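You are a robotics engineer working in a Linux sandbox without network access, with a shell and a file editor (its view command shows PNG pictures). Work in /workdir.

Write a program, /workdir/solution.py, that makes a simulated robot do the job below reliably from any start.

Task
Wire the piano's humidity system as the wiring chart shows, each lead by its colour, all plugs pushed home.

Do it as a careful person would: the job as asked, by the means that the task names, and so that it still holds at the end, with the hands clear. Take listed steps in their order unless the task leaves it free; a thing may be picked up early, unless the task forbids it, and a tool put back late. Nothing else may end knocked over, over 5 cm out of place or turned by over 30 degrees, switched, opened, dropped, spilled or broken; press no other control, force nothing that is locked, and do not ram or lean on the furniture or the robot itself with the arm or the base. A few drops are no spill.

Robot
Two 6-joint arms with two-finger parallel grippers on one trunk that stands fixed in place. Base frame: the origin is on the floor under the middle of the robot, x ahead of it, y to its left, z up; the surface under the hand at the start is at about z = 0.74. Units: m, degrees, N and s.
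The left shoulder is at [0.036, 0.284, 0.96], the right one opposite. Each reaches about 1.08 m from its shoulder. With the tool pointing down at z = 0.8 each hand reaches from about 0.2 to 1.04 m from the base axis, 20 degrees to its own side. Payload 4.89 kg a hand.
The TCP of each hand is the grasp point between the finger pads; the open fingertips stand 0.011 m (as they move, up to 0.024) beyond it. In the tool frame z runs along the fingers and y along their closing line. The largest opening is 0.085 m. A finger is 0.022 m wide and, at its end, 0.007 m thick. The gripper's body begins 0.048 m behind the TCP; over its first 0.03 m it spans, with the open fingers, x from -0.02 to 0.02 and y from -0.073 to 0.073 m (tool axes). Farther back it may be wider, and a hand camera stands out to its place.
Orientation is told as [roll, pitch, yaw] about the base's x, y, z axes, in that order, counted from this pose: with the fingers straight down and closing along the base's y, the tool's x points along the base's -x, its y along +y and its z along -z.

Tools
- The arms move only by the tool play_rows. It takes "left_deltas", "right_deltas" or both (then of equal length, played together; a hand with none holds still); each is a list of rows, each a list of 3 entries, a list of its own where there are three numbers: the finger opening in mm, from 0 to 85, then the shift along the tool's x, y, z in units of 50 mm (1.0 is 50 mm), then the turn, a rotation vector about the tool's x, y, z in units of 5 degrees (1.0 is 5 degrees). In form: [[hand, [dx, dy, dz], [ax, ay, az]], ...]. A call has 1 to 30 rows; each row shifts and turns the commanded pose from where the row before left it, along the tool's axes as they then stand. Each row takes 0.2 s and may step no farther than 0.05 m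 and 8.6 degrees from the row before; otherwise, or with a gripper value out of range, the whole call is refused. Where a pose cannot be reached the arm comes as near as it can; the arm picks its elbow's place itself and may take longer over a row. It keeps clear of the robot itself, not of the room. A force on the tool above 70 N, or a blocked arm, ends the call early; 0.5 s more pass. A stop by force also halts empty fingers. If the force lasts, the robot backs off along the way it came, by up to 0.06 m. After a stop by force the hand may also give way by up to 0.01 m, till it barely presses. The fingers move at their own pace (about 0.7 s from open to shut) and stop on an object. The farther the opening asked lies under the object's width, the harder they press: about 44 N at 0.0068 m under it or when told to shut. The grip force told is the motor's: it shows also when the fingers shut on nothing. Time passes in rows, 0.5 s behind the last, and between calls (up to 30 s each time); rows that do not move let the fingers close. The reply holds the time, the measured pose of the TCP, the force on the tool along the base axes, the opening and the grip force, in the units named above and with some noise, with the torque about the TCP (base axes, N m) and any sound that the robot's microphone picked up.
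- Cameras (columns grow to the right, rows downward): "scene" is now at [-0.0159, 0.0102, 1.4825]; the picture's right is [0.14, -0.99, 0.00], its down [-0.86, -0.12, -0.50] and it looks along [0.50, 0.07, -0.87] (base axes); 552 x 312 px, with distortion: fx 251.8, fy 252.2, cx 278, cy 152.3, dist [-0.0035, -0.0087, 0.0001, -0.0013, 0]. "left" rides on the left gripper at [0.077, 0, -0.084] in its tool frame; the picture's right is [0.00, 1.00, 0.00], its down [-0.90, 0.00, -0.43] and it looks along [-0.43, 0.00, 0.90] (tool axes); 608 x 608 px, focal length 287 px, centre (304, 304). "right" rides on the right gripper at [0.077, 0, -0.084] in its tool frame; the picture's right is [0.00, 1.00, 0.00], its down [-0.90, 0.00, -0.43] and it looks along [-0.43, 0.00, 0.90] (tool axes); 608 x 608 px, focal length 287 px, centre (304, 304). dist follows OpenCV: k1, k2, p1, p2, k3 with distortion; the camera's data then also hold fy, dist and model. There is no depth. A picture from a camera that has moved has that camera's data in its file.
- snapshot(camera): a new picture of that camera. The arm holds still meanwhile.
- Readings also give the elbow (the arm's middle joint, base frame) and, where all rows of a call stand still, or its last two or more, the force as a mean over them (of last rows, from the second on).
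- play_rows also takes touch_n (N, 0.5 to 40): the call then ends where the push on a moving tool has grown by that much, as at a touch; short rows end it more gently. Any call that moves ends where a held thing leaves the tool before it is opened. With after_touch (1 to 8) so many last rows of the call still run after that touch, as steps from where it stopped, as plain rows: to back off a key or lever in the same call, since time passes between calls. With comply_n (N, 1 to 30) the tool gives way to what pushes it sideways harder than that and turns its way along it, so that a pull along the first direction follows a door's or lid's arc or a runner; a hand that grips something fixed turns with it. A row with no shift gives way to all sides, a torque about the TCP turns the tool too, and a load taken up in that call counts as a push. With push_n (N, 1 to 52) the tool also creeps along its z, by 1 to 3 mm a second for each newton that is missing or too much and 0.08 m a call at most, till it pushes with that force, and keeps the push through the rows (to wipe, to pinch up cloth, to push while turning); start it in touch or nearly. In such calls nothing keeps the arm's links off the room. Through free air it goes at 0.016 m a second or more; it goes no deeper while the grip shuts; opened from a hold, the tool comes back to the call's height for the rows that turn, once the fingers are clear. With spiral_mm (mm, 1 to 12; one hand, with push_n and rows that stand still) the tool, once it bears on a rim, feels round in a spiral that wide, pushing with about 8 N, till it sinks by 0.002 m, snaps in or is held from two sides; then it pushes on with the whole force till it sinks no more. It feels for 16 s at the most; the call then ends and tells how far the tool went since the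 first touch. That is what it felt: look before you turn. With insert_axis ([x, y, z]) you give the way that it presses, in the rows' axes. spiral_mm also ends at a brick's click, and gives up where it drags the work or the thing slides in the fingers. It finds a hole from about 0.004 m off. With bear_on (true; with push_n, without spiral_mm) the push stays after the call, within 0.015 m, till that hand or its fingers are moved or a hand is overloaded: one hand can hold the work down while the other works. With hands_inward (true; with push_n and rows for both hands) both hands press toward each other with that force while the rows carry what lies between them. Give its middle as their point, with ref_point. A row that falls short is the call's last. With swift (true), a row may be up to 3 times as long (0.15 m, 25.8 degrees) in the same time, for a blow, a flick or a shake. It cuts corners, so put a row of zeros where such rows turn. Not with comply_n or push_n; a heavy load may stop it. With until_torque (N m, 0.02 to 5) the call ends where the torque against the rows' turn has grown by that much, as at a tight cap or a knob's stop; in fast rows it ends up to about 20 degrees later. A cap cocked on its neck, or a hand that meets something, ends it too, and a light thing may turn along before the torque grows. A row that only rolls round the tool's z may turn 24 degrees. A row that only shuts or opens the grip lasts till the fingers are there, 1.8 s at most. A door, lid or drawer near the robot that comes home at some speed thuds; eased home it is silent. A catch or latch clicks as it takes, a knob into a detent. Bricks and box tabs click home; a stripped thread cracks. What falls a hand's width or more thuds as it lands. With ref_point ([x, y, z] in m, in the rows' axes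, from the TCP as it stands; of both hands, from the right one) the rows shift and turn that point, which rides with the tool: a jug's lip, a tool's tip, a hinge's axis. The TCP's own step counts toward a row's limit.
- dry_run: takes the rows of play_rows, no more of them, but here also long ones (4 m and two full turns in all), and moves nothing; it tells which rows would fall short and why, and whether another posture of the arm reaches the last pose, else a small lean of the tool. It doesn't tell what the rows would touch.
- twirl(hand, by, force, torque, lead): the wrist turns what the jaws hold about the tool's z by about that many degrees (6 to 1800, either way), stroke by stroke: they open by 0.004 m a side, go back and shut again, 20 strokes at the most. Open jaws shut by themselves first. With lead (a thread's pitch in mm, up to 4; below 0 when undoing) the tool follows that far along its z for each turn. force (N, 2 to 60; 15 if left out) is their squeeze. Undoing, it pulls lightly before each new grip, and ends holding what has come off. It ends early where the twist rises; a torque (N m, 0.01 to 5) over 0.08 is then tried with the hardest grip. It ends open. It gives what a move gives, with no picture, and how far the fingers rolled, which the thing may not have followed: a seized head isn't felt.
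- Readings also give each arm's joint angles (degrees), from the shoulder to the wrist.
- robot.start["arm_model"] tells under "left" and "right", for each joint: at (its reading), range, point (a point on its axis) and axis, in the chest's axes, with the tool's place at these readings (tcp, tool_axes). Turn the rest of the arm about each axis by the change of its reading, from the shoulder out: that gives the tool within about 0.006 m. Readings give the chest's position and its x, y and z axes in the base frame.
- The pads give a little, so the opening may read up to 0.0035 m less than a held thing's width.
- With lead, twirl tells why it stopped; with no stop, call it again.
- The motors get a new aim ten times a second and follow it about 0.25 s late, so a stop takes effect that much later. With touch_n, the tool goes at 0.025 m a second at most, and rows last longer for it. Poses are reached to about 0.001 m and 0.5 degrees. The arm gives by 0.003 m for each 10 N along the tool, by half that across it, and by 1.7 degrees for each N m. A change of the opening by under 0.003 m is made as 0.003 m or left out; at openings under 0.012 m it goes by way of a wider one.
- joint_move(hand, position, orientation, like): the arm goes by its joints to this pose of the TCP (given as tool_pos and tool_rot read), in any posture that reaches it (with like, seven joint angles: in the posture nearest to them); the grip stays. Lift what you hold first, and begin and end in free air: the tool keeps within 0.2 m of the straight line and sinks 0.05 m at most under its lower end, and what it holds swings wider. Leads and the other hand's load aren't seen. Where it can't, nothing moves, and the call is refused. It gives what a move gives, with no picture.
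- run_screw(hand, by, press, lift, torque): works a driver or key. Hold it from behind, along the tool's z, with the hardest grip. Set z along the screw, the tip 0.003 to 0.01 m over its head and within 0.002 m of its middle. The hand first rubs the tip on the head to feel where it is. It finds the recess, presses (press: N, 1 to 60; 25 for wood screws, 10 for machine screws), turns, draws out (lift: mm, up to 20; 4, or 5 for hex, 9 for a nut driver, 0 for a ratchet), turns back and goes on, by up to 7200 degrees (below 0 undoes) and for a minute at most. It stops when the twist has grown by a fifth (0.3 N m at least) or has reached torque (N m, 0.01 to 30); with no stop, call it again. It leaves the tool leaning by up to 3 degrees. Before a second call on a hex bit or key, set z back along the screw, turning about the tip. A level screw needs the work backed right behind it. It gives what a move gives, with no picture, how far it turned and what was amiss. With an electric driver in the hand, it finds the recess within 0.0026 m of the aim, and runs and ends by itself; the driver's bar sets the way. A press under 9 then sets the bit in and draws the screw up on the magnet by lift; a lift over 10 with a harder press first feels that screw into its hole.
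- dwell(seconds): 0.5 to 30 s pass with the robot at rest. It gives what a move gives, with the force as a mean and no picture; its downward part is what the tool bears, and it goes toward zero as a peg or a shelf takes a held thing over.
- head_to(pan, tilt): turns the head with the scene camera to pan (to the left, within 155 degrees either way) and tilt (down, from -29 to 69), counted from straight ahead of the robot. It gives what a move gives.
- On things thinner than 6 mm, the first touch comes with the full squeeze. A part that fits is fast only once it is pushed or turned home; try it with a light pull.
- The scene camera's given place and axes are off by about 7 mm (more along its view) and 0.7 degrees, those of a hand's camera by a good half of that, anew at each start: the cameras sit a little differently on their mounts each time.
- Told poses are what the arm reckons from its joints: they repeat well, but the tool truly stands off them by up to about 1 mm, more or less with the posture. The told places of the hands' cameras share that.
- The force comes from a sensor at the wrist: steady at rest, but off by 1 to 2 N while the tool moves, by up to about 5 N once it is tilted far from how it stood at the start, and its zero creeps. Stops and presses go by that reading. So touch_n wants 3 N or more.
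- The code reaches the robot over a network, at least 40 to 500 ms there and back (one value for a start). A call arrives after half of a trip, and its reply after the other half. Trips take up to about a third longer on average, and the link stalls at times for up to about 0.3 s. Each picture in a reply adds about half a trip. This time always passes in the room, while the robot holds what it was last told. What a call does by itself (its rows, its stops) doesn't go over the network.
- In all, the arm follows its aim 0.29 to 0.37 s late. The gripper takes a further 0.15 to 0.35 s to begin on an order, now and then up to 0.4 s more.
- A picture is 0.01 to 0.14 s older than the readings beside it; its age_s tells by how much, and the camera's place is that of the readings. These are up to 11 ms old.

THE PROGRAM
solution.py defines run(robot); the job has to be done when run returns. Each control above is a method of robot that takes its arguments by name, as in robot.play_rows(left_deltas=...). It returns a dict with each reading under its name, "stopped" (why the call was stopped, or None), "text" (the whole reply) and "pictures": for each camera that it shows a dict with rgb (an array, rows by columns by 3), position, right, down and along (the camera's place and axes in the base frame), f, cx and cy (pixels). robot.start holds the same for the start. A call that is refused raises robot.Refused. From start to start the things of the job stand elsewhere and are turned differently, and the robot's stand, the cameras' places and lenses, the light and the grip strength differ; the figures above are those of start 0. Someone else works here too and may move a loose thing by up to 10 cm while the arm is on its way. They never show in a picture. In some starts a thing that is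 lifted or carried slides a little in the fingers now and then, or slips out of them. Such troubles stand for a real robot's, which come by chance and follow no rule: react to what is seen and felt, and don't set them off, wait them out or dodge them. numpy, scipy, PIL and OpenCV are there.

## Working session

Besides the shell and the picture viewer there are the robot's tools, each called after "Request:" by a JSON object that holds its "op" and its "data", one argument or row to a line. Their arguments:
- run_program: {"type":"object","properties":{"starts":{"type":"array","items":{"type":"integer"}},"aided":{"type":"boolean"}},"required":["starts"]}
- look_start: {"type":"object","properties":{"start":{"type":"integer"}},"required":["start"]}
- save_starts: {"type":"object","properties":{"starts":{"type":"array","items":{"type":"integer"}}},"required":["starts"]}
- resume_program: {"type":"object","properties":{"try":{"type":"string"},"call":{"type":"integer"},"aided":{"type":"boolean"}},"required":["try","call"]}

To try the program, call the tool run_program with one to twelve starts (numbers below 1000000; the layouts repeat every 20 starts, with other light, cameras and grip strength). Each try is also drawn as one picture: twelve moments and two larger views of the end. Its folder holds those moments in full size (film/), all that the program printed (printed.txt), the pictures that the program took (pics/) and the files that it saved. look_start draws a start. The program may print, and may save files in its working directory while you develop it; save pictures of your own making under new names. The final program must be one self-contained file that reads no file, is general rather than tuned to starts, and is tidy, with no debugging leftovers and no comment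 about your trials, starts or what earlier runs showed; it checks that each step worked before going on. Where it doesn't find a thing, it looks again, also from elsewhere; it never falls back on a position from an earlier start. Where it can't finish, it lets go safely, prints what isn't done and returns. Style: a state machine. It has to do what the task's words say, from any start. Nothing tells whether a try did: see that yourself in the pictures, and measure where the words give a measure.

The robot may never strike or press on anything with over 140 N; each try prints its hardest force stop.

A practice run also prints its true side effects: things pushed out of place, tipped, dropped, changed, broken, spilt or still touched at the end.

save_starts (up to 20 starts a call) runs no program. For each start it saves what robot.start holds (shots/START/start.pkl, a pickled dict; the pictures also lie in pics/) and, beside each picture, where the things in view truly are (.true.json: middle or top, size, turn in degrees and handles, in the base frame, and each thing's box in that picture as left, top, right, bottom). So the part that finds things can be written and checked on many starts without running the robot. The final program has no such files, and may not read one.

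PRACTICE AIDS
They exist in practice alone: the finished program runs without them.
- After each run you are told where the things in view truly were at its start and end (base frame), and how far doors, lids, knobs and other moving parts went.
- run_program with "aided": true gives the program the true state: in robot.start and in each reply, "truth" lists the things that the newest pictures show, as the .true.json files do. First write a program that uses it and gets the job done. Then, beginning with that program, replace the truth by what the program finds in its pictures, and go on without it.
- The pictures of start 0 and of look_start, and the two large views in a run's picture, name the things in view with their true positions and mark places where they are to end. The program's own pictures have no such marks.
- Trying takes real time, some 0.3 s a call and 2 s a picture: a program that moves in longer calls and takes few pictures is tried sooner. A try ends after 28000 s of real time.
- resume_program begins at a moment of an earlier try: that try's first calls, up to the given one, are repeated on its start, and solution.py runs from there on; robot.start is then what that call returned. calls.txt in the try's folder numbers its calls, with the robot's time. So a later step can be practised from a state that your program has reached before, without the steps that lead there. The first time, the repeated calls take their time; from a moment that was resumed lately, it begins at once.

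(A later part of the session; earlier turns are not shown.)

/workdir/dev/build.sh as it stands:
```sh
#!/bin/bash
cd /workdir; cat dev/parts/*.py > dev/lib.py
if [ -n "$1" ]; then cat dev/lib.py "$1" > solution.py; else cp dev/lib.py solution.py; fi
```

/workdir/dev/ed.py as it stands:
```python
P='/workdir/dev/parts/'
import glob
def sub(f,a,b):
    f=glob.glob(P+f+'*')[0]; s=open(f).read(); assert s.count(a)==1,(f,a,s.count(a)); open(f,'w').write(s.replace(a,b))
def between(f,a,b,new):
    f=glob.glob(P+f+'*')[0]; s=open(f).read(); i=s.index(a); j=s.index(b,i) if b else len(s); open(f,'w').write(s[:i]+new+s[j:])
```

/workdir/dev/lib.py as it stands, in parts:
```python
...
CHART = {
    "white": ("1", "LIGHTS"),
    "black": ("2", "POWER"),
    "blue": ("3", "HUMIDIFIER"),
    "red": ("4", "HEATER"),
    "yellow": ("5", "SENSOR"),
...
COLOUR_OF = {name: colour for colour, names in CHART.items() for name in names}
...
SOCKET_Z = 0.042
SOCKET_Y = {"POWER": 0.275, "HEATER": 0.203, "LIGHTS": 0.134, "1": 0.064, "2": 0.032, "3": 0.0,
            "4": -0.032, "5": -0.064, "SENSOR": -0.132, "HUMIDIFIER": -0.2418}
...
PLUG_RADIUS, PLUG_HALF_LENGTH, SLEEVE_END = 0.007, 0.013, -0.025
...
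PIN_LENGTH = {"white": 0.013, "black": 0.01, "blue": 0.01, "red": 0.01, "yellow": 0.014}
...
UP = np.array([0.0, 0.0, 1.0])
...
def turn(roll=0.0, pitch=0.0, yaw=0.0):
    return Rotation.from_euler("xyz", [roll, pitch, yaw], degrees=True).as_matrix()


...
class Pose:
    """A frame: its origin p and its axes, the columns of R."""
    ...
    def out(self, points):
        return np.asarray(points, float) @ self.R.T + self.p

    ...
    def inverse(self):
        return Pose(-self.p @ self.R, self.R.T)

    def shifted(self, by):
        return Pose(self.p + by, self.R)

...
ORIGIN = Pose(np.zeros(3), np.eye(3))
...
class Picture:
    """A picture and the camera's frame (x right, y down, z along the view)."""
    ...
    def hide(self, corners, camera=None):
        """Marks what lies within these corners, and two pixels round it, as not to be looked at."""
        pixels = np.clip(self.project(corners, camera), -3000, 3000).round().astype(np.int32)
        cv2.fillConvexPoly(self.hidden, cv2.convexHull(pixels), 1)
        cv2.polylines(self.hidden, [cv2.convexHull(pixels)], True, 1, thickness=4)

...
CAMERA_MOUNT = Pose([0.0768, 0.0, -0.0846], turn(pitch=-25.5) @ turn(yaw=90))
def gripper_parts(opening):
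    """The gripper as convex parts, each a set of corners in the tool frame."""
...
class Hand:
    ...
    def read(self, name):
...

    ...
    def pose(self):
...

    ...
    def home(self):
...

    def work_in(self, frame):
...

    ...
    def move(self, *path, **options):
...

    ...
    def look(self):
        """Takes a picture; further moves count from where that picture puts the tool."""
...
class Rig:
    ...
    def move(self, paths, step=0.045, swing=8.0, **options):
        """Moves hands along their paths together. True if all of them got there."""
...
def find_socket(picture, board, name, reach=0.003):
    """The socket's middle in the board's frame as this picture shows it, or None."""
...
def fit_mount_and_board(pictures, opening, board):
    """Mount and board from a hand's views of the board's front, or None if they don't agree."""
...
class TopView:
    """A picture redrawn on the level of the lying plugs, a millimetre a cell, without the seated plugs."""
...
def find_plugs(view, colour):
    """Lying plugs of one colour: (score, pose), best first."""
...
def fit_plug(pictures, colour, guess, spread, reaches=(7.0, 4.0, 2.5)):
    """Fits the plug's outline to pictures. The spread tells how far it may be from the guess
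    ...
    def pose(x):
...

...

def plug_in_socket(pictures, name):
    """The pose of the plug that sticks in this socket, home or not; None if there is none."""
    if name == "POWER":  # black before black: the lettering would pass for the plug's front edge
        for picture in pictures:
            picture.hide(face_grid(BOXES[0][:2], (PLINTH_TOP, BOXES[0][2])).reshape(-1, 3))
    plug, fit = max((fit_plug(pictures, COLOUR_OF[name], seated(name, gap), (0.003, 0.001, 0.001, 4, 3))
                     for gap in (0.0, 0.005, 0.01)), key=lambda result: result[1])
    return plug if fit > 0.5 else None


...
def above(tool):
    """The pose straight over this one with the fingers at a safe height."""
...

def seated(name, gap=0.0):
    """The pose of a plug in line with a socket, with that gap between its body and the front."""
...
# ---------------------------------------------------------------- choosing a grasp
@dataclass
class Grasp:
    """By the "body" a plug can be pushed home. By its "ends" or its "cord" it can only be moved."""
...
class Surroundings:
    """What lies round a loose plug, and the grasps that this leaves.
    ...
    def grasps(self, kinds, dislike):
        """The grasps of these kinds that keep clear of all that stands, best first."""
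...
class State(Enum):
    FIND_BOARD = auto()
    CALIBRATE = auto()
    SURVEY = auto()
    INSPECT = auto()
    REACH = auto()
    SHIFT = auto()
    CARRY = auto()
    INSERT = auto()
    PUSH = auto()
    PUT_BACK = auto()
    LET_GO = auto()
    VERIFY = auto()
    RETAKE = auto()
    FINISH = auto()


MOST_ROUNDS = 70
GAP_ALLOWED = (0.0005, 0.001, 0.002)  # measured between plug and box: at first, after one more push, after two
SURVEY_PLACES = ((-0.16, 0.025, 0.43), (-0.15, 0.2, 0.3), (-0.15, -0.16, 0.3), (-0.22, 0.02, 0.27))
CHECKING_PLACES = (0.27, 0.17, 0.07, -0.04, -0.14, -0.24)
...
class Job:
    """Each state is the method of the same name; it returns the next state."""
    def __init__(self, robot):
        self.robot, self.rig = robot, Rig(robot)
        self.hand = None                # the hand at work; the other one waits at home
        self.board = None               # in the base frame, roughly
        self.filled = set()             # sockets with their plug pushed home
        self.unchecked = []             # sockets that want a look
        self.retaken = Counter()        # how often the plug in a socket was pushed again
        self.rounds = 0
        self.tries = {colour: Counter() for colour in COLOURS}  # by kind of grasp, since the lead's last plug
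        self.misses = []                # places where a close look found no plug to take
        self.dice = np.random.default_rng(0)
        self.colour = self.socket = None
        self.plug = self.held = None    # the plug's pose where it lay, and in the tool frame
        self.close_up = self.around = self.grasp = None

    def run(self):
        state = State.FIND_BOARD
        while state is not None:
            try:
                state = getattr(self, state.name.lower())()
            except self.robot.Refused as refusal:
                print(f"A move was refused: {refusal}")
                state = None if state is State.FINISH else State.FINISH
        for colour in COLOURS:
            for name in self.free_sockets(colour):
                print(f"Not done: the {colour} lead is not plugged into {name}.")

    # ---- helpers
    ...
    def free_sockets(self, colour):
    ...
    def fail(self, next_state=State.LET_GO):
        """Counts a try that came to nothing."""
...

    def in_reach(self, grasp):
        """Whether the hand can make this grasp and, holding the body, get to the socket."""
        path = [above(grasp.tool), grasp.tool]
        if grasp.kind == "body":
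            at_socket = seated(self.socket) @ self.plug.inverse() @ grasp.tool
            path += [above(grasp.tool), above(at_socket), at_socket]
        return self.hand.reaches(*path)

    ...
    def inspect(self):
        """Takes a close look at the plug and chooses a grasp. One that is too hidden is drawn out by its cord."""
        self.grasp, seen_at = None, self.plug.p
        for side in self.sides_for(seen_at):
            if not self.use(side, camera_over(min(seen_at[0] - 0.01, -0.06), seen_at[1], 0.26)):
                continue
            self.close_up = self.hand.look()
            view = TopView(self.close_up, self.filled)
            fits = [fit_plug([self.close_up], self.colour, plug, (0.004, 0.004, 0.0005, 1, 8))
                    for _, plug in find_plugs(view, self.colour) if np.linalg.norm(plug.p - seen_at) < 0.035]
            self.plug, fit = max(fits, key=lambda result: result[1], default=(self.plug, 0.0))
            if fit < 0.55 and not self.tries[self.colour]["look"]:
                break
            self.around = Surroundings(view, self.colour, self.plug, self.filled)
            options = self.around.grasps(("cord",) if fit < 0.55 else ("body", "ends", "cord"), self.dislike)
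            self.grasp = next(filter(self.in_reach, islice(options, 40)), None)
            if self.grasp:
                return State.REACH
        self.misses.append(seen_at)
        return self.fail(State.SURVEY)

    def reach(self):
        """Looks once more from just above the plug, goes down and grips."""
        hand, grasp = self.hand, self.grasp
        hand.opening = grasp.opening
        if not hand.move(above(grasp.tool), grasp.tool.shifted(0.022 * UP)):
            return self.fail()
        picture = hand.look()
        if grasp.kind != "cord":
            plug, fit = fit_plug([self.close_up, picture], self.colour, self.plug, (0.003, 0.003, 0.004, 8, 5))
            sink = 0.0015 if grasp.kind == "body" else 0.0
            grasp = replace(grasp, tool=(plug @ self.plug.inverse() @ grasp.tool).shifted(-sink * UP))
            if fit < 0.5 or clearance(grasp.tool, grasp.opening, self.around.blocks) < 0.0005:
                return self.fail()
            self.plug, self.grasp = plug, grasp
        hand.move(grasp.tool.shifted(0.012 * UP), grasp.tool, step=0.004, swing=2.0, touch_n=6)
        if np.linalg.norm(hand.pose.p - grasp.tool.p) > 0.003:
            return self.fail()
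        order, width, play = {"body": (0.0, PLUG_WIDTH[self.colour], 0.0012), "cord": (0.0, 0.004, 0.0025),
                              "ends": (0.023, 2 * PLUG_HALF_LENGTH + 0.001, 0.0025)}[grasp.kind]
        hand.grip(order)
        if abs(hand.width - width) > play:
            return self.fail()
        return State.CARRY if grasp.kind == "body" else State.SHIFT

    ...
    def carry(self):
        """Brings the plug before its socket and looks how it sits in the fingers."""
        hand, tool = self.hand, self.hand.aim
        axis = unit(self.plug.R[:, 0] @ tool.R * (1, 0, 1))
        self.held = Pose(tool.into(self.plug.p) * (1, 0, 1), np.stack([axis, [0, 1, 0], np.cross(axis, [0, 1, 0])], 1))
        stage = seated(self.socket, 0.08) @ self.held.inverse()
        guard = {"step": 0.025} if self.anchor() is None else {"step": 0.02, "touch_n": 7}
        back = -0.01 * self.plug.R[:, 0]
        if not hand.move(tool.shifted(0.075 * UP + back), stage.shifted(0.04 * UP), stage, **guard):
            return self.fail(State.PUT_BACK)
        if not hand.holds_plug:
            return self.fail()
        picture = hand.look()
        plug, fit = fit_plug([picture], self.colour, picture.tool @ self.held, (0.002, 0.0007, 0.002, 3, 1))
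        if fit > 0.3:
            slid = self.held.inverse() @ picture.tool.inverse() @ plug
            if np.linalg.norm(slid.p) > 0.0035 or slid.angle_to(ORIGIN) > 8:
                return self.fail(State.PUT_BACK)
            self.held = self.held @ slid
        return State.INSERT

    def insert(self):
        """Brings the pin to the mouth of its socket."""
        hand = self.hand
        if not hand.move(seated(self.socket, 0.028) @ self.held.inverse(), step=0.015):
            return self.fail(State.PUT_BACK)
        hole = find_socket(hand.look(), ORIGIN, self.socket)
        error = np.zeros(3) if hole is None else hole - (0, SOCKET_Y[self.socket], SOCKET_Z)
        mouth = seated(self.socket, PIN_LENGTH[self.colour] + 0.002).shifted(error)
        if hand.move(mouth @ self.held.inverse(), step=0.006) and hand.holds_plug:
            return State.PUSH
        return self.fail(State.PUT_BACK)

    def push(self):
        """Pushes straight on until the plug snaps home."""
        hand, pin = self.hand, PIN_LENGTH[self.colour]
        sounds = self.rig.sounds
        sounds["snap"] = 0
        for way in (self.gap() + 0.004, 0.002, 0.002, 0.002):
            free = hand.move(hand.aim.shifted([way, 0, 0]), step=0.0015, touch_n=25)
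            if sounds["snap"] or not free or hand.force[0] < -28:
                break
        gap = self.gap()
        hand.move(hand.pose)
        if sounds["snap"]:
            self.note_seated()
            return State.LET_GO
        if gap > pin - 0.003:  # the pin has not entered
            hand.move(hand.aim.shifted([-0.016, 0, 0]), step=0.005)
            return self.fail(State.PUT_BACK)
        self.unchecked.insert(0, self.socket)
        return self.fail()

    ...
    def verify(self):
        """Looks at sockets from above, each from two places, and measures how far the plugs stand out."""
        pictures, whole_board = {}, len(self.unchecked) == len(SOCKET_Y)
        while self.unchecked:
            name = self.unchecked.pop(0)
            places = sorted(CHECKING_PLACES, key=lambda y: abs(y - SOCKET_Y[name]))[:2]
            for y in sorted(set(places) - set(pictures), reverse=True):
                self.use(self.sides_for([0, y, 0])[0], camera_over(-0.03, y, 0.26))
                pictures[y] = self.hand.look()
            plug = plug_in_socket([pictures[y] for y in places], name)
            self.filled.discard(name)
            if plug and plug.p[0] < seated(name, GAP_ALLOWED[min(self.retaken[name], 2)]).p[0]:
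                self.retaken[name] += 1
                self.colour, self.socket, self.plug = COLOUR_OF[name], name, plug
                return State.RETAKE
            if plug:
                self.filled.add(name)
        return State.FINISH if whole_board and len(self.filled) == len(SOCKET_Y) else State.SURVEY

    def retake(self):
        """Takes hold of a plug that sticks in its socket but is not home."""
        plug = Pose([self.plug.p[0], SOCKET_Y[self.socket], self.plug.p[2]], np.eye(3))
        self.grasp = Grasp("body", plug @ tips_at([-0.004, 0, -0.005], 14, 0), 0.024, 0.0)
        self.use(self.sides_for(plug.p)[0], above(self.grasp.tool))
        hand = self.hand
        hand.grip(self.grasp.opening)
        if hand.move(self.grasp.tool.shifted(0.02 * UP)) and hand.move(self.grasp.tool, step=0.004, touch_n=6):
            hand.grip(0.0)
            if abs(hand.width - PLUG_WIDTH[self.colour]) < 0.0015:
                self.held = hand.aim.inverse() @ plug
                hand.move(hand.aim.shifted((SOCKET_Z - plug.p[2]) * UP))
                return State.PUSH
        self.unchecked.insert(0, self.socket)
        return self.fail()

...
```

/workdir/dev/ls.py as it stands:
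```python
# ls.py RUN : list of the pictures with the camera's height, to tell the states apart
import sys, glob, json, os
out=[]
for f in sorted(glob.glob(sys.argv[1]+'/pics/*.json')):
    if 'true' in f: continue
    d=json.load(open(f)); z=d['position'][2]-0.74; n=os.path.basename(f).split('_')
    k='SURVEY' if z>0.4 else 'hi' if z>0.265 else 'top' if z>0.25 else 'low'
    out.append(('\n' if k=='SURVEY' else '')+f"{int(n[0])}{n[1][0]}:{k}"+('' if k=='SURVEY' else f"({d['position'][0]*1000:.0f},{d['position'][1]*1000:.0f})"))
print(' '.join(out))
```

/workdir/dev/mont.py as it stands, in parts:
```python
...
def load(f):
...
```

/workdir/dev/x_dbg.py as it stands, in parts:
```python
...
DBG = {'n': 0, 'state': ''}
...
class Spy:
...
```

View /workdir/v/m.png

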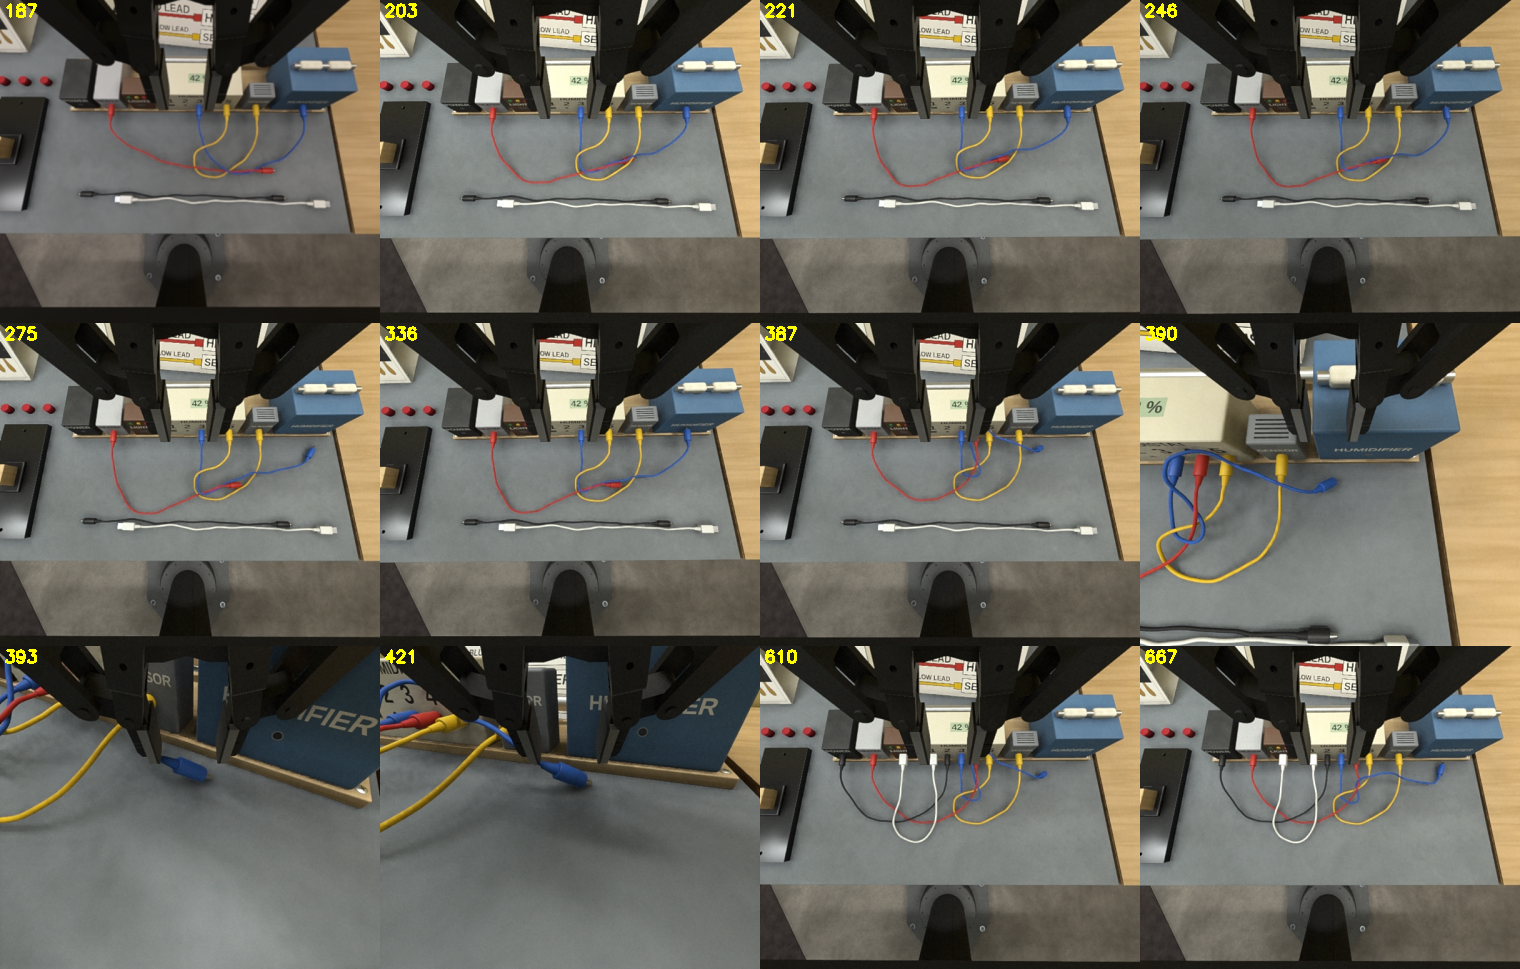

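```bash
cd /workdir/dev && cat > off.py <<'EOF'
# offline replay helpers for a clean run
import sys, json, glob, numpy as np, cv2
sys.path.insert(0,'/workdir/dev')
from lib import *
def raw(run,n):
    f=glob.glob(f'{run}/pics/{n:03d}_*.png')[0]; d=json.load(open(f[:-4]+'.json')); d['rgb']=cv2.imread(f)[...,::-1]
    return d, f.split('_')[-1][:-4]
def pic(run,n,cal=None,width=0.085):
    d,side=raw(run,n); P=Picture(d); tool=P.camera@CAMERA_MOUNT.inverse()
    mount,frame=cal[side] if cal else (CAMERA_MOUNT,ORIGIN)
    P.tool=frame.inverse()@tool; P.camera=P.tool@mount
    for part in gripper_parts(width): P.hide(part,mount)
    return P
def calib(run,fx,y3):
    ns=sorted(int(f.split('/')[-1][:3]) for f in glob.glob(run+'/pics/*_left.png')+glob.glob(run+'/pics/*_right.png'))
    ns=[n for n in ns if n>0][:8]; cal={}
    for side,own in (('left',ns[:4]),('right',ns[4:])):
        cal[side]=fit_mount_and_board([pic(run,n) for n in own],0.0851,Pose([fx,y3,0.74],np.eye(3)))
    return cal
def fmt(P): return '(%.1f %.1f %.1f y%.0f p%.1f)' % (*(P.p * 1000), P.yaw, -math.degrees(math.asin(P.R[2, 0])))
EOF
cat > t20.py <<'EOF'
from off import *
run='/workdir/runs/018_start44'; cal=calib(run,0.585,-0.045)
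filled={'3','4','5','SENSOR','HEATER'}
for a,b in ((390,393),(399,402),(408,411),(418,421),(427,430),(437,440),(446,449),(509,512),(612,615)):
    A,B=pic(run,a,cal,0.026),pic(run,b,cal,0.04); view=TopView(A,filled)
    gs=[p for s,p in find_plugs(view,'blue') if p.p[1]<-0.15]
    p,q=max((fit_plug([A],'blue',g,(0.004,0.004,0.0005,1,8)) for g in gs),key=lambda r:r[1])
    p2,q2=fit_plug([A,B],'blue',p,(0.003,0.003,0.004,8,5))
    print(a,fmt(p),'%.2f'%q,'|',fmt(p2),'%.2f'%q2,end=' | ')
    for pitch in (20,40):
        p3,q3=fit_plug([A,B],'blue',p@Pose(0.0003*pitch*UP,turn(pitch=pitch)),(0.003,0.003,0.004,8,8),(10.,7.,4.,2.5))
        print(fmt(p3),'%.2f'%q3,end=' ')
    print()
EOF
python3 t20.py
```

```text
390 (-35.1 -188.4 7.0 y-63 p0.0) 0.89 | (-35.2 -189.0 11.4 y-62 p11.1) 0.30 | (-35.2 -189.4 14.2 y-60 p34.6) 0.76 (-35.2 -189.4 14.2 y-59 p35.2) 0.76 
399 (-35.2 -189.7 7.0 y-64 p0.1) 0.93 | (-35.5 -189.7 11.6 y-62 p11.8) 0.29 | (-35.5 -190.1 14.4 y-60 p33.6) 1.00 (-35.5 -190.2 14.4 y-59 p34.1) 1.00 
408 (-35.2 -190.2 7.0 y-62 p0.0) 0.93 | (-35.5 -190.3 11.7 y-61 p13.1) 0.29 | (-35.5 -190.8 14.4 y-59 p34.2) 1.00 (-35.5 -190.8 14.4 y-58 p34.6) 1.00 
418 (-35.1 -190.5 7.0 y-62 p0.0) 0.93 | (-35.5 -190.3 10.0 y-61 p8.9) 0.28 | (-35.5 -190.9 13.7 y-59 p32.1) 1.00 (-35.6 -190.9 13.7 y-59 p32.3) 1.00 
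427 (-35.4 -191.7 7.0 y-61 p0.0) 0.93 | (-35.8 -191.5 11.3 y-60 p10.4) 0.28 | (-35.7 -192.0 14.1 y-58 p32.8) 1.00 (-35.7 -192.0 14.1 y-58 p33.2) 1.00 
437 (-34.8 -192.5 7.0 y-62 p0.1) 0.95 | (-35.4 -192.5 12.5 y-60 p23.2) 0.53 | (-35.2 -192.8 12.8 y-59 p29.3) 1.00 (-34.9 -194.6 17.6 y-58 p53.9) 0.48 
446 (-35.0 -193.4 7.0 y-62 p0.1) 0.96 | (-35.5 -193.1 11.7 y-61 p11.7) 0.29 | (-35.4 -193.6 14.0 y-58 p32.6) 1.00 (-35.4 -193.6 14.0 y-58 p33.1) 1.00 
509 (-35.2 -193.7 7.0 y-62 p0.0) 0.93 | (-35.5 -193.7 10.8 y-60 p12.0) 0.28 | (-35.4 -194.2 13.8 y-58 p33.8) 1.00 (-35.4 -194.2 13.8 y-58 p34.2) 1.00 
612 (-42.2 -196.7 7.0 y-62 p0.1) 0.95 | (-42.3 -196.9 8.4 y-63 p3.3) 0.19 | (-42.6 -196.6 11.5 y-60 p30.4) 1.00 (-42.6 -196.6 11.5 y-60 p30.9) 1.00 
```

```bash
cd /workdir/dev && cp -r parts parts_018 && python3 - <<'EOF'
from ed import *
sub('35_','''def plug_in_socket(pictures, name):
''','''def fit_hanging_plug(pictures, colour, lying):
    """The pose of a plug that its cord holds up with the pin on the table; None if it doesn't look so."""
    plug, fit = max((fit_plug(pictures, colour, lying @ Pose(0.0003 * pitch * UP, turn(pitch=pitch)),
                              (0.003, 0.003, 0.004, 8, 8), (10.0, 7.0, 4.0, 2.5))
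                     for pitch in (25, 45)), key=lambda result: result[1])
    return plug if fit > 0.7 and hangs(plug) else None


def hangs(plug):
    return plug.R[2, 0] < -0.25


def plug_in_socket(pictures, name):
''')
sub('50_','''    RETAKE = auto()
''','''    RETAKE = auto()
    PULL_OUT = auto()
''')
sub('50_','''    INSERT = auto()
''','''    WIPE = auto()
    INSERT = auto()
''')
sub('50_','''MOST_ROUNDS = 70
GAP_ALLOWED = (0.0005, 0.001, 0.002)  # measured between plug and box: at first, after one more push, after two
''','''MOST_ROUNDS = 100
MOST_RETAKES = 8
GAP_ALLOWED = (0.0005, 0.0009)  # as measured between plug and box: at first, and once it was pushed again
''')
sub('50_','''        self.filled = set()             # sockets with their plug pushed home
''','''        self.filled = set()             # sockets with their plug in them
        self.not_home = set()           # those of them whose plug still stands out after all retakes
''')
sub('50_','''            for name in self.free_sockets(colour):
                print(f"Not done: the {colour} lead is not plugged into {name}.")
''','''            for name in CHART[colour]:
                if name not in self.filled - self.not_home:
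                    print(f"Not done: the {colour} lead's plug is not home in socket {name}.")
''')
sub('50_','''    def in_reach(self, grasp):
''','''    def choose_grasp(self, view, kinds=("body", "ends", "cord")):
        self.around = Surroundings(view, self.colour, self.plug, self.filled)
        self.grasp = next(filter(self.in_reach, islice(self.around.grasps(kinds, self.dislike), 40)), None)
        return self.grasp is not None

    def move_plug(self, *path, **options):
        """Moves the held plug through these poses."""
        return self.hand.move(*(pose @ self.held.inverse() for pose in path), **options)

    def in_reach(self, grasp):
''')
sub('50_','''            self.around = Surroundings(view, self.colour, self.plug, self.filled)
            options = self.around.grasps(("cord",) if fit < 0.55 else ("body", "ends", "cord"), self.dislike)
            self.grasp = next(filter(self.in_reach, islice(options, 40)), None)
            if self.grasp:
                return State.REACH
''','''            if self.choose_grasp(view, ("cord",) if fit < 0.55 else GRASP_KINDS):
                return State.REACH
''')
sub('50_','''kinds=("body", "ends", "cord")):''','''kinds):''')
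sub('45_','''@dataclass
class Grasp:''','''GRASP_KINDS = ("body", "ends", "cord")


@dataclass
class Grasp:''')
sub('50_','''        """Looks once more from just above the plug, goes down and grips."""
''','''        """Looks once more from just above the plug, goes down and grips. A hanging plug gets a new grasp first."""
''')
sub('50_','''        picture = hand.look()
        if grasp.kind != "cord":
            plug, fit = fit_plug([self.close_up, picture], self.colour, self.plug, (0.003, 0.003, 0.004, 8, 5))
''','''        pictures = [self.close_up, hand.look()]
        if grasp.kind != "cord":
            plug, fit = fit_plug(pictures, self.colour, self.plug, (0.003, 0.003, 0.004, 8, 5))
            if fit < 0.6 and not hangs(self.plug) and (hanging := fit_hanging_plug(pictures, self.colour, self.plug)):
                self.plug = hanging
                hand.move(above(hand.aim))
                return State.REACH if self.choose_grasp(self.around.view, GRASP_KINDS) else self.fail()
''')
between('50_','''        return State.INSERT
''','''    def push(self):''','''        return State.WIPE if self.retaken[self.socket] >= 3 else State.INSERT

    def wipe(self):
        """Draws the pin close along the front past the socket, down or else up, to move a cord that lies there."""
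        far, near = seated(self.socket, 0.028), seated(self.socket, PIN_LENGTH[self.colour] + 0.0015)
        way = (0.02 if self.retaken[self.socket] < 6 else -0.02) * UP
        self.move_plug(far.shifted(way), near.shifted(way), near.shifted(-way), far.shifted(-way), step=0.005,
                       touch_n=12)
        return State.INSERT

    def insert(self):
        """Brings the pin to its socket's mouth, from above, so as not to drive other cords against the front."""
        hand, before = self.hand, seated(self.socket, 0.028)
        if not self.move_plug((hand.aim @ self.held).shifted(0.035 * UP), before.shifted(0.035 * UP), before,
                              step=0.012):
            return self.fail(State.PUT_BACK)
        hole = find_socket(hand.look(), ORIGIN, self.socket)
        error = np.zeros(3) if hole is None else hole - (0, SOCKET_Y[self.socket], SOCKET_Z)
        mouth = seated(self.socket, PIN_LENGTH[self.colour] + 0.002).shifted(error)
        if self.move_plug(mouth, step=0.006) and hand.holds_plug:
            return State.PUSH
        return self.fail(State.PUT_BACK)

''')
between('50_','''            self.filled.discard(name)
''','''        return State.FINISH if whole_board''','''            self.filled.discard(name)
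            self.not_home.discard(name)
            if plug is None:
                continue
            if plug.p[0] < seated(name, GAP_ALLOWED[self.retaken[name] > 0]).p[0]:
                if self.retaken[name] < MOST_RETAKES:
                    self.retaken[name] += 1
                    self.colour, self.socket, self.plug = COLOUR_OF[name], name, plug
                    return State.RETAKE
                self.not_home.add(name)
            self.filled.add(name)
''')
sub('50_','''        """Takes hold of a plug that sticks in its socket but is not home."""
''','''        """Takes hold of a plug that is in its socket but not home: to push it, every third time to pull it out."""
''')
sub('50_','''                return State.PUSH
        self.unchecked.insert(0, self.socket)
        return self.fail()
''','''                return State.PUSH if self.retaken[self.socket] % 3 else State.PULL_OUT
        self.unchecked.insert(0, self.socket)
        return self.fail()

    def pull_out(self):
        """Draws the plug straight out, to put it in anew. Should that fail, it is put down before its socket."""
        hand = self.hand
        if not hand.move(hand.aim.shifted([-0.03, 0, 0]), step=0.003, touch_n=35):
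            self.unchecked.insert(0, self.socket)
            return self.fail()
        self.plug = hand.aim @ self.held
        self.grasp = replace(self.grasp, tool=hand.aim.shifted([-0.06, 0, PLUG_RADIUS - SOCKET_Z]))
        return State.CARRY
''')
EOF
cd /workdir && cat > dev/x_res.py <<'EOF'


# ======== resume hook: calibration from the earlier try
CAL = __CAL__
def run(robot):
    import contextlib
    DBG['calls'] = 0; DBG['fails'] = []
    with open('log.txt', 'w', buffering=1) as f, contextlib.redirect_stdout(f):
        J = Job(Spy(robot)); DBG['job'] = J
        for side, (m, b) in CAL.items():
            h = J.rig.hands[side]; h.mount = Pose(*m); J.board = Pose(*b); h.work_in(J.board); h.opening = 0.026
        J.hand = min(J.rig.hands.values(), key=lambda h: abs(h.pose.p[1]))
        J.filled = set(__FILLED__); J.retaken.update(__RETAKEN__)
        J.find_board = lambda: State.SURVEY
        try: J.run()
        except Exception: traceback.print_exc(file=f); DBG['fails'].append('CRASH')
    print('filled', len(J.filled), 'rounds', J.rounds, 'sounds', dict(J.rig.sounds), 'fails', dict(Counter(DBG['fails'])))
EOF
cat > dev/mkres.py <<'EOF'
# mkres.py RUN face_x y3 filled retaken : builds solution.py for resume_program
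import sys, subprocess
subprocess.run(['/workdir/dev/build.sh'])
from off import *
cal=calib(sys.argv[1],float(sys.argv[2]),float(sys.argv[3]))
C={s:((m.p.tolist(),m.R.tolist()),(b.p.tolist(),b.R.tolist())) for s,(m,b) in cal.items()}
x=open('/workdir/dev/x_res.py').read().replace('__CAL__',repr(C)).replace('__FILLED__',sys.argv[4]).replace('__RETAKEN__',sys.argv[5])
open('/workdir/solution.py','w').write(open('/workdir/dev/lib.py').read()+open('/workdir/dev/x_dbg.py').read()+x)
EOF
cd dev && python3 mkres.py /workdir/runs/018_start51 0.535 -0.095 "SOCKET_Y" "{'2': 2}" && awk 'length>120{print FNR": "length}' lib.py; sed -n 276,280p ../runs/018_start51/calls.txt
```

```text
276 626.3 s play_rows
277 628.6 s play_rows
278 630.9 s play_rows
279 631.4 s snapshot
280 633.7 s play_rows
```

Request:
{"op": "resume_program", "data": {
  "try": "018_start51",
  "call": 279
}}

```text
start 51: the program ran to its end; ended at 733 s after 43 calls; force stops 0; side effects: none; picture: runs/019_start51/film.png
truly, at the start (base frame, m): black lead middle [0.323, -0.153, 0.744]; black plug middle [0.319, 0.06, 0.747], turned -2.0 degrees; black plug middle [0.32, -0.367, 0.747], turned -180.0 degrees; red lead middle [0.472, -0.173, 0.743]; red plug middle [0.458, 0.036, 0.747], turned -11.0 degrees; red plug middle [0.506, -0.381, 0.747], turned -179.0 degrees; white lead middle [0.344, 0.014, 0.743]; white plug middle [0.393, 0.223, 0.747], turned -11.0 degrees; white plug middle [0.284, -0.192, 0.747], turned 169.0 degrees; yellow lead middle [0.469, -0.059, 0.744]; yellow plug middle [0.49, 0.156, 0.747], turned -5.0 degrees; yellow plug middle [0.441, -0.273, 0.747], turned 174.0 degrees; blue lead middle [0.417, -0.096, 0.743]; blue plug middle [0.437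, 0.117, 0.747], turned -7.0 degrees; blue plug middle [0.395, -0.309, 0.747], turned 174.0 degrees; key cleaner bottle middle [0.4, -0.62, 0.788], turned -90.0 degrees
truly, at the end (base frame, m): black lead middle [0.424, 0.059, 0.762]; black plug middle [0.521, 0.18, 0.782], turned -90.0 degrees; black plug middle [0.521, -0.063, 0.781], turned -90.0 degrees; red lead middle [0.497, -0.033, 0.779]; red plug middle [0.521, 0.108, 0.782], turned -90.0 degrees; red plug middle [0.521, -0.127, 0.782], turned -90.0 degrees; white lead middle [0.415, 0.022, 0.76]; white plug middle [0.522, 0.039, 0.782], turned -90.0 degrees; white plug middle [0.522, -0.03, 0.781], turned -92.0 degrees; yellow lead middle [0.442, -0.156, 0.764]; yellow plug middle [0.523, -0.158, 0.782], turned 89.0 degrees; yellow plug middle [0.523, -0.227, 0.782], turned 91.0 degrees; blue lead middle [0.425, -0.217, 0.76]; blue plug middle [0.52, -0.095, 0.782], turned -89.0 degrees; blue plug middle [0.521, -0.337, 0.781], turned -90.0 degrees; polish bottle middle [0.325, -0.62, 0.799], turned -90.0 degrees
filled 10 rounds 2 sounds {'heard': 2, 'snap': 1} fails {}
```

```bash
cd /workdir/runs/019_start51 && cut -c1-170 log.txt; python3 /workdir/dev/ls.py . | tail -1
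```

```text
[631s c0 #0] survey => VERIFY  (cpu 0.0)
   check POWER (0.7 -0.1 0.1 y0 p0.0) [1.0, 1.0, 0.84]
   check HEATER (0.1 0.2 0.3 y-0 p0.1) [1.0, 1.0, 0.55]
   check LIGHTS (0.6 0.0 -0.2 y-0 p-0.0) [0.85, 0.89, 0.57]
   check 1 (0.4 0.8 -0.6 y-3 p0.7) [0.9, 0.92, 0.61]
   check 2 (-1.9 0.7 -2.4 y-2 p-4.5) [0.98, 0.98, 0.69]
[649s c9 #4] verify => RETAKE  (cpu 0.9)
[661s c15 #4] retake => PULL_OUT  (cpu 0.0)
   ! 664.4 ['heard: pop'] (array([ 0.1, -0.1, -0.2]), 0.014)
[664s c16 #4] pull_out => CARRY  (cpu 0.0)
   fit #5 (-93.6 32.2 42.5 y0 p-3.2) q0.87 d (-0.8 0.2 1.1 y0 p-3.0)
[672s c18 #5] carry => WIPE  w14.0 F [ 0.4 -0.6  0.3] at [-103.   32.   60.] (cpu 0.1)
[680s c19 #5] wipe => INSERT  (cpu 0.0)
   socket [0.  0.  0.1]
[686s c22 #6] insert => PUSH  (cpu 0.0)
[691s c24 #6] push => LET_GO  gap 0.4 w14.0 F [-0.7 -0.3 -0.2] at [-21.  32.  60.] (cpu 0.0)
[695s c26 #6] let_go => SURVEY  (cpu 0.0)
[695s c26 #6] survey => VERIFY black -> 2 (-44.9 32.0 42.0 y-0 p0.0) (cpu 0.0)
   check POWER (0.9 -0.2 -0.2 y0 p-0.0) [1.0, 1.0, 0.77]
   check HEATER (0.4 -0.2 -0.1 y0 p-0.2) [1.0, 1.0, 0.52]
   check LIGHTS (0.5 0.0 0.3 y-0 p0.2) [0.9, 0.9, 0.59]
   check 1 (0.4 0.9 -1.1 y-3 p-0.1) [0.96, 0.96, 0.63]
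   check 2 (0.5 0.2 -1.4 y-0 p-2.0) [0.97, 0.97, 0.62]
   check 3 (0.3 -0.3 -0.6 y1 p-0.4) [1.0, 1.0, 0.57]
   check 4 (0.5 -0.2 -1.0 y-0 p-1.7) [1.0, 1.0, 0.49]
   check 5 (0.3 0.1 0.3 y-1 p0.2) [1.0, 1.0, 0.52]
   check SENSOR (0.2 -0.2 0.3 y0 p0.2) [1.0, 1.0, 0.51]
   check HUMIDIFIER (0.1 -0.3 -0.2 y0 p-1.1) [1.0, 1.0, 0.59]
[725s c40 #12] verify => FINISH  (cpu 1.6)
[725s c40 #12] put_back => LET_GO  (cpu 0.0)
[729s c42 #12] let_go => SURVEY  (cpu 0.0)
[732s c43 #12] finish => None  (cpu 0.0)
325l:top(505,178) 327l:top(504,177) 329l:top(505,77) 332r:top(509,-22) 334r:top(506,-134) 344r:low(338,-62) 347r:low(395,-61) 356l:top(504,176) 358l:top(504,77) 361r:top(505,-23) 363r:top(507,-134) 365r:top(505,-234) 367r:top(507,-333)
```

```bash
cd /workdir/dev && cat > callof.py <<'EOF'
import sys, glob
run,n=sys.argv[1],int(sys.argv[2])
ns=sorted(int(f.split('/')[-1].split('_')[0]) for f in glob.glob(run+'/pics/*.png')); ns=[k for k in ns if k>0]
calls=[l.split()[0] for l in open(run+'/calls.txt') if 'snapshot' in l]
print(len(ns),len(calls),calls[ns.index(n)])
EOF
python3 callof.py ../runs/018_start44 387; python3 mkres.py /workdir/runs/018_start44 0.585 -0.045 "{'3','4','5','SENSOR','HEATER'}" "{}"
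```

```text
189 189 341
```

Request:
{"op": "resume_program", "data": {
  "try": "018_start44",
  "call": 341
}}

```text
start 44: the program ran to its end; ended at 1020 s after 146 calls; force stops 0; side effects: none; picture: runs/020_start44/film.png
truly, at the start (base frame, m): black lead middle [0.379, -0.008, 0.743]; black plug middle [0.382, 0.206, 0.747], turned -1.0 degrees; black plug middle [0.374, -0.222, 0.747], turned 179.0 degrees; red lead middle [0.492, -0.05, 0.745]; red plug middle [0.493, 0.158, 0.747], turned 17.0 degrees; red plug middle [0.47, -0.26, 0.747], turned -176.0 degrees; white lead middle [0.368, -0.097, 0.743]; white plug middle [0.372, 0.118, 0.747], turned -2.0 degrees; white plug middle [0.364, -0.313, 0.747], turned 179.0 degrees; yellow lead middle [0.509, 0.063, 0.743]; yellow plug middle [0.5, 0.279, 0.747], turned 2.0 degrees; yellow plug middle [0.526, -0.152, 0.747], turned -173.0 degrees; blue lead middle [0.481, -0.033, 0.743]; blue plug middle [0.434, 0.175, 0.747], turned 3.0 degrees; blue plug middle [0.533, -0.24, 0.747], turned -167.0 degrees; pedal box cover middle [0.482, 0.395, 0.768], turned 0.0 degrees
truly, at the end (base frame, m): black lead middle [0.475, 0.108, 0.76]; black plug middle [0.571, 0.23, 0.781], turned -90.0 degrees; black plug middle [0.57, -0.013, 0.782], turned -90.0 degrees; red lead middle [0.476, 0.036, 0.761]; red plug middle [0.571, 0.158, 0.781], turned -90.0 degrees; red plug middle [0.571, -0.078, 0.783], turned -88.0 degrees; white lead middle [0.46, 0.058, 0.762]; white plug middle [0.572, 0.089, 0.782], turned -90.0 degrees; white plug middle [0.572, 0.019, 0.782], turned -90.0 degrees; yellow lead middle [0.479, -0.101, 0.762]; yellow plug middle [0.573, -0.109,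 0.782], turned -90.0 degrees; yellow plug middle [0.573, -0.177, 0.782], turned -90.0 degrees; blue lead middle [0.519, -0.137, 0.782]; blue plug middle [0.571, -0.045, 0.782], turned -91.0 degrees; blue plug middle [0.571, -0.287, 0.782], turned -90.0 degrees; polish bottle middle [0.375, -0.57, 0.799], turned -90.0 degrees
filled 10 rounds 8 sounds {'snap': 1, 'heard': 5} fails {}
```

```bash
cd /workdir/runs/020_start44 && cut -c1-150 log.txt | grep -v "let_go\|socket \|insert =>" | head -70
```

```text
[701s c2 #1] survey => INSPECT blue -> HUMIDIFIER (-33.0 -192.0 7.0 y-84 p-0.0) (cpu 0.3)
   fit #2 (-34.9 -188.5 7.0 y-64 p0.0) q0.89 d (-0.8 -0.7 -0.0 y2 p0.0)
[704s c5 #2] inspect => REACH right ends op40 cost 4.05 cov False low 8.9 (cpu 2.2)
   fit #3 (-34.9 -189.1 10.7 y-62 p9.0) q0.28 d (0.5 -0.3 3.8 y1 p8.9)
   fit #3 (-34.9 -189.6 13.8 y-60 p33.3) q0.76 d (1.1 -0.5 -0.2 y3 p8.4)
   fit #3 (-34.9 -191.8 19.1 y-65 p56.5) q0.40 d (3.0 -1.5 1.0 y-1 p11.5)
[712s c9 #3] reach => REACH right cord op18 cost 3.42 cov False low 0.0 w40.0 off [  9.9 -31.4 134.5] F [-0.7  1.1  0.3] (cpu 2.0)
[721s c13 #4] reach => SHIFT right cord op18 cost 3.42 cov False low 0.0 w2.4 off [ 0.3 -0.2  0.6] F [0.1 0.8 0.6] (cpu 0.0)
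[726s c15 #4] shift => LET_GO  w2.4 F [-0.5  0.9  0.9] at [-100. -140.   30.] (cpu 0.0)
[733s c19 #5] survey => INSPECT blue -> HUMIDIFIER (-116.0 -177.0 7.0 y-126 p-0.0) (cpu 0.3)
   fit #6 (-115.1 -173.6 7.0 y-110 p0.1) q0.95 d (0.6 0.1 -0.0 y4 p0.1)
[736s c22 #6] inspect => REACH right body op26 cost 0.00 cov False low 2.5 (cpu 2.1)
   fit #7 (-114.9 -173.6 8.7 y-108 p7.7) q0.59 d (-0.1 0.2 1.7 y1 p7.6)
   fit #7 (-114.8 -173.6 13.2 y-108 p29.7) q1.00 d (0.4 0.3 -1.2 y1 p4.6)
   fit #7 (-115.1 -173.8 15.9 y-108 p40.9) q0.69 d (3.4 0.1 -3.1 y2 p-4.2)
[746s c26 #7] reach => REACH right body op26 cost 0.00 cov False low 8.2 w26.4 off [  4.   10.4 126.3] F [-1.1  1.5  0.2] (cpu 1.8)
   fit #8 (-114.9 -173.7 12.5 y-109 p29.9) q1.00 d (0.5 -0.0 -0.5 y-0 p0.2)
[755s c30 #8] reach => CARRY right body op26 cost 0.00 cov False low 6.0 w14.0 off [ 0.7 -0.4 -0.4] F [0.2 0.4 1. ] (cpu 0.1)
   fit #9 (-92.6 -241.9 41.7 y-1 p0.7) q1.00 d (0.6 0.1 0.1 y-0 p0.6)
[764s c32 #9] carry => INSERT  w14.0 F [-0.4  1.8  0.3] at [ -99. -242.   61.] (cpu 0.1)
[774s c37 #10] push => LET_GO  gap -0.4 w14.0 F [-0.8  1.3  0.6] at [ -19. -242.   61.] (cpu 0.0)
[781s c41 #11] survey => INSPECT black -> POWER (-203.0 254.0 7.0 y90 p-0.0) (cpu 0.5)
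   fit #12 (-202.3 251.6 6.9 y89 p-0.0) q1.00 d (-0.4 0.3 -0.1 y-1 p-0.0)
[790s c45 #12] inspect => REACH left body op26 cost 0.00 cov False low 2.4 (cpu 1.5)
   fit #13 (-202.5 251.7 7.7 y89 p1.4) q1.00 d (0.0 0.2 0.8 y0 p1.4)
[800s c49 #13] reach => CARRY left body op26 cost 0.00 cov False low 2.0 w14.0 off [-0.3  0.2 -0.3] F [0.5 0.3 1.1] (cpu 0.1)
   fit #14 (-92.8 274.6 41.3 y0 p1.1) q0.97 d (0.5 0.0 -0.2 y0 p0.9)
[805s c51 #14] carry => INSERT  w14.0 F [-0.4  0.1  0.2] at [-100.  275.   61.] (cpu 0.1)
[816s c56 #15] push => LET_GO  gap 0.1 w14.0 F [-2.8  0.4 -1.2] at [-20. 275.  62.] (cpu 0.0)
[822s c60 #16] survey => INSPECT black -> 2 (-206.0 -60.0 7.0 y-96 p-0.0) (cpu 0.2)
   fit #17 (-207.2 -61.2 7.0 y-98 p-0.0) q0.87 d (-0.8 -0.3 0.0 y-2 p-0.0)
[831s c64 #17] inspect => REACH right cord op18 cost 3.17 cov False low 0.0 (cpu 1.5)
[841s c68 #18] reach => SHIFT right cord op18 cost 3.17 cov False low 0.0 w3.2 off [ 0.3 -0.5 -0.1] F [-1.  1.  1.] (cpu 0.0)
[846s c70 #18] shift => LET_GO  w3.2 F [-0.8  1.   0.7] at [-181.   40.   27.] (cpu 0.0)
[854s c74 #19] survey => INSPECT black -> 2 (-184.0 -21.0 7.0 y-90 p-0.0) (cpu 0.2)
   fit #20 (-183.3 -21.3 7.0 y-91 p0.0) q1.00 d (-0.7 -0.3 -0.0 y-1 p0.0)
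[856s c77 #20] inspect => REACH right body op26 cost 0.00 cov False low 2.4 (cpu 1.7)
   fit #21 (-182.8 -21.4 7.1 y-91 p-1.5) q1.00 d (0.1 0.5 0.1 y-0 p-1.5)
[867s c81 #21] reach => CARRY right body op26 cost 0.00 cov False low 1.5 w14.0 off [ 0.3 -0.4 -0. ] F [-0.6  1.3  0.8] (cpu 0.1)
   fit #22 (-93.6 32.8 42.9 y-0 p-0.8) q1.00 d (-0.1 0.1 0.5 y-0 p-0.6)
[876s c83 #22] carry => INSERT  w14.0 F [-0.2  1.2  0.5] at [-100.   33.   63.] (cpu 0.1)
[887s c88 #23] push => LET_GO  gap -0.7 w14.0 F [-4.6  0.   2.6] at [-19.  32.  62.] (cpu 0.0)
[894s c92 #24] survey => INSPECT white -> LIGHTS (-214.0 168.0 7.0 y90 p-0.0) (cpu 0.3)
   fit #25 (-212.9 162.6 7.0 y88 p-0.0) q1.00 d (-1.6 1.7 -0.0 y4 p-0.0)
[902s c96 #25] inspect => REACH left body op26 cost 0.00 cov False low 2.4 (cpu 1.4)
   fit #26 (-213.3 162.3 7.7 y88 p0.3) q1.00 d (-0.4 0.4 0.7 y0 p0.4)
[912s c100 #26] reach => CARRY left body op26 cost 0.00 cov False low 1.7 w16.0 off [ 0.3 -0.5 -0.5] F [1.1 0.9 1. ] (cpu 0.1)
   fit #27 (-92.1 134.3 42.0 y-0 p0.3) q0.38 d (0.4 0.3 0.3 y-0 p0.2)
[917s c102 #27] carry => INSERT  w16.0 F [0.7 1.  0.9] at [-99. 134.  61.] (cpu 0.1)
[928s c107 #28] push => LET_GO  gap -0.2 w16.0 F [-3.   1.   0.9] at [-20. 134.  62.] (cpu 0.0)
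[934s c111 #29] survey => INSPECT white -> 1 (-225.0 -196.0 7.0 y-102 p-0.0) (cpu 0.5)
   fit #30 (-224.0 -193.8 7.0 y-99 p-0.0) q1.00 d (-0.4 1.0 0.0 y3 p-0.0)
[942s c115 #30] inspect => REACH right body op26 cost 0.00 cov False low 2.5 (cpu 1.5)
   fit #31 (-223.4 -194.0 7.4 y-99 p-2.2) q1.00 d (0.1 0.6 0.3 y-0 p-2.1)
[953s c119 #31] reach => CARRY right body op26 cost 0.00 cov False low 1.5 w16.0 off [ 0.8 -0.4  0.8] F [-0.6  1.9  0.4] (cpu 0.1)
   fit #32 (-92.4 63.8 42.0 y0 p1.2) q0.50 d (0.7 -0.0 -0.5 y0 p1.3)
[969s c121 #32] carry => INSERT  w16.0 F [-1.2  1.7  0.2] at [-100.   64.   63.] (cpu 0.1)
[982s c127 #33] push => LET_GO  gap -2.0 w16.0 F [-4.6  0.2  3.4] at [-19.  64.  62.] (cpu 0.0)
[986s c129 #33] survey => VERIFY white -> 1 (-223.4 -194.0 7.4 y-99 p-2.2) (cpu 0.0)
   check POWER (0.4 0.1 -0.1 y0 p-1.0) [1.0, 1.0, 0.76]
   check HEATER (-0.2 0.3 0.0 y0 p-1.0) [1.0, 1.0, 0.54]
   check LIGHTS (0.5 -0.1 0.1 y-1 p-0.5) [0.96, 0.94, 0.64]
   check 1 (0.3 0.3 0.5 y-0 p1.3) [0.75, 0.76, 0.42]
   check 2 (-0.1 0.1 -0.1 y-0 p0.1) [1.0, 1.0, 0.7]
   check 3 (0.1 0.2 0.0 y-1 p-0.5) [1.0, 1.0, 0.58]
   check 4 (-0.1 -0.8 0.6 y2 p2.2) [1.0, 1.0, 0.53]
   check 5 (-0.2 0.2 0.6 y-0 p0.4) [1.0, 1.0, 0.51]
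   check SENSOR (-0.2 -0.2 0.6 y0 p0.1) [1.0, 1.0, 0.53]
   check HUMIDIFIER (-0.3 -0.3 0.8 y-0 p0.5) [1.0, 1.0, 0.56]
[1013s c143 #39] verify => FINISH  (cpu 1.9)
```

```bash
cd /workdir/dev && ls ../runs | tail -3 && python3 - <<'EOF'
from ed import *
between('35_','def fit_hanging_plug','def hangs','''def fit_hanging_plug(pictures, colour, lying, fit_lying):
    """The pose of a plug that its cord holds up, pin on the table; None unless that fits clearly better."""
    if fit_lying > 0.8 or hangs(lying):
        return None
    plug, fit = max((fit_plug(pictures, colour, lying @ Pose(0.0003 * pitch * UP, turn(pitch=pitch)),
                              (0.003, 0.003, 0.004, 8, 8), (10.0, 7.0, 4.0, 2.5))
                     for pitch in (25, 45)), key=lambda result: result[1])
    return plug if fit > max(0.7, fit_lying + 0.15) and hangs(plug) else None


''')
sub('50_','''            if fit < 0.6 and not hangs(self.plug) and (hanging := fit_hanging_plug(pictures, self.colour, self.plug)):
''','''            if hanging := fit_hanging_plug(pictures, self.colour, self.plug, fit):
''')
EOF
./build.sh dev/x_dbg.py && cd /workdir && grep -c "__CAL__\|^CAL =" solution.py; awk 'length>120{print FNR": "length}' dev/lib.py; python3 -B -c "import solution; print(len(solution.State))"; sed -n '/def reach(self)/,/def shift/p' dev/lib.py
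```

```text
018_start51
019_start51
020_start44
0
16
    def reach(self):
        """Looks once more from just above the plug, goes down and grips. A hanging plug gets a new grasp first."""
        hand, grasp = self.hand, self.grasp
        hand.opening = grasp.opening
        if not hand.move(above(grasp.tool), grasp.tool.shifted(0.022 * UP)):
            return self.fail()
        pictures = [self.close_up, hand.look()]
        if grasp.kind != "cord":
            plug, fit = fit_plug(pictures, self.colour, self.plug, (0.003, 0.003, 0.004, 8, 5))
            if hanging := fit_hanging_plug(pictures, self.colour, self.plug, fit):
                self.plug = hanging
                hand.move(above(hand.aim))
                return State.REACH if self.choose_grasp(self.around.view, GRASP_KINDS) else self.fail()
            sink = 0.0015 if grasp.kind == "body" else 0.0
            grasp = replace(grasp, tool=(plug @ self.plug.inverse() @ grasp.tool).shifted(-sink * UP))
            if fit < 0.5 or clearance(grasp.tool, grasp.opening, self.around.blocks) < 0.0005:
                return self.fail()
            self.plug, self.grasp = plug, grasp
        hand.move(grasp.tool.shifted(0.012 * UP), grasp.tool, step=0.004, swing=2.0, touch_n=6)
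        if np.linalg.norm(hand.pose.p - grasp.tool.p) > 0.003:
            return self.fail()
        order, width, play = {"body": (0.0, PLUG_WIDTH[self.colour], 0.0012), "cord": (0.0, 0.004, 0.0025),
                              "ends": (0.023, 2 * PLUG_HALF_LENGTH + 0.001, 0.0025)}[grasp.kind]
        hand.grip(order)
        if abs(hand.width - width) > play:
            return self.fail()
        return State.CARRY if grasp.kind == "body" else State.SHIFT

    def shift(self):
```

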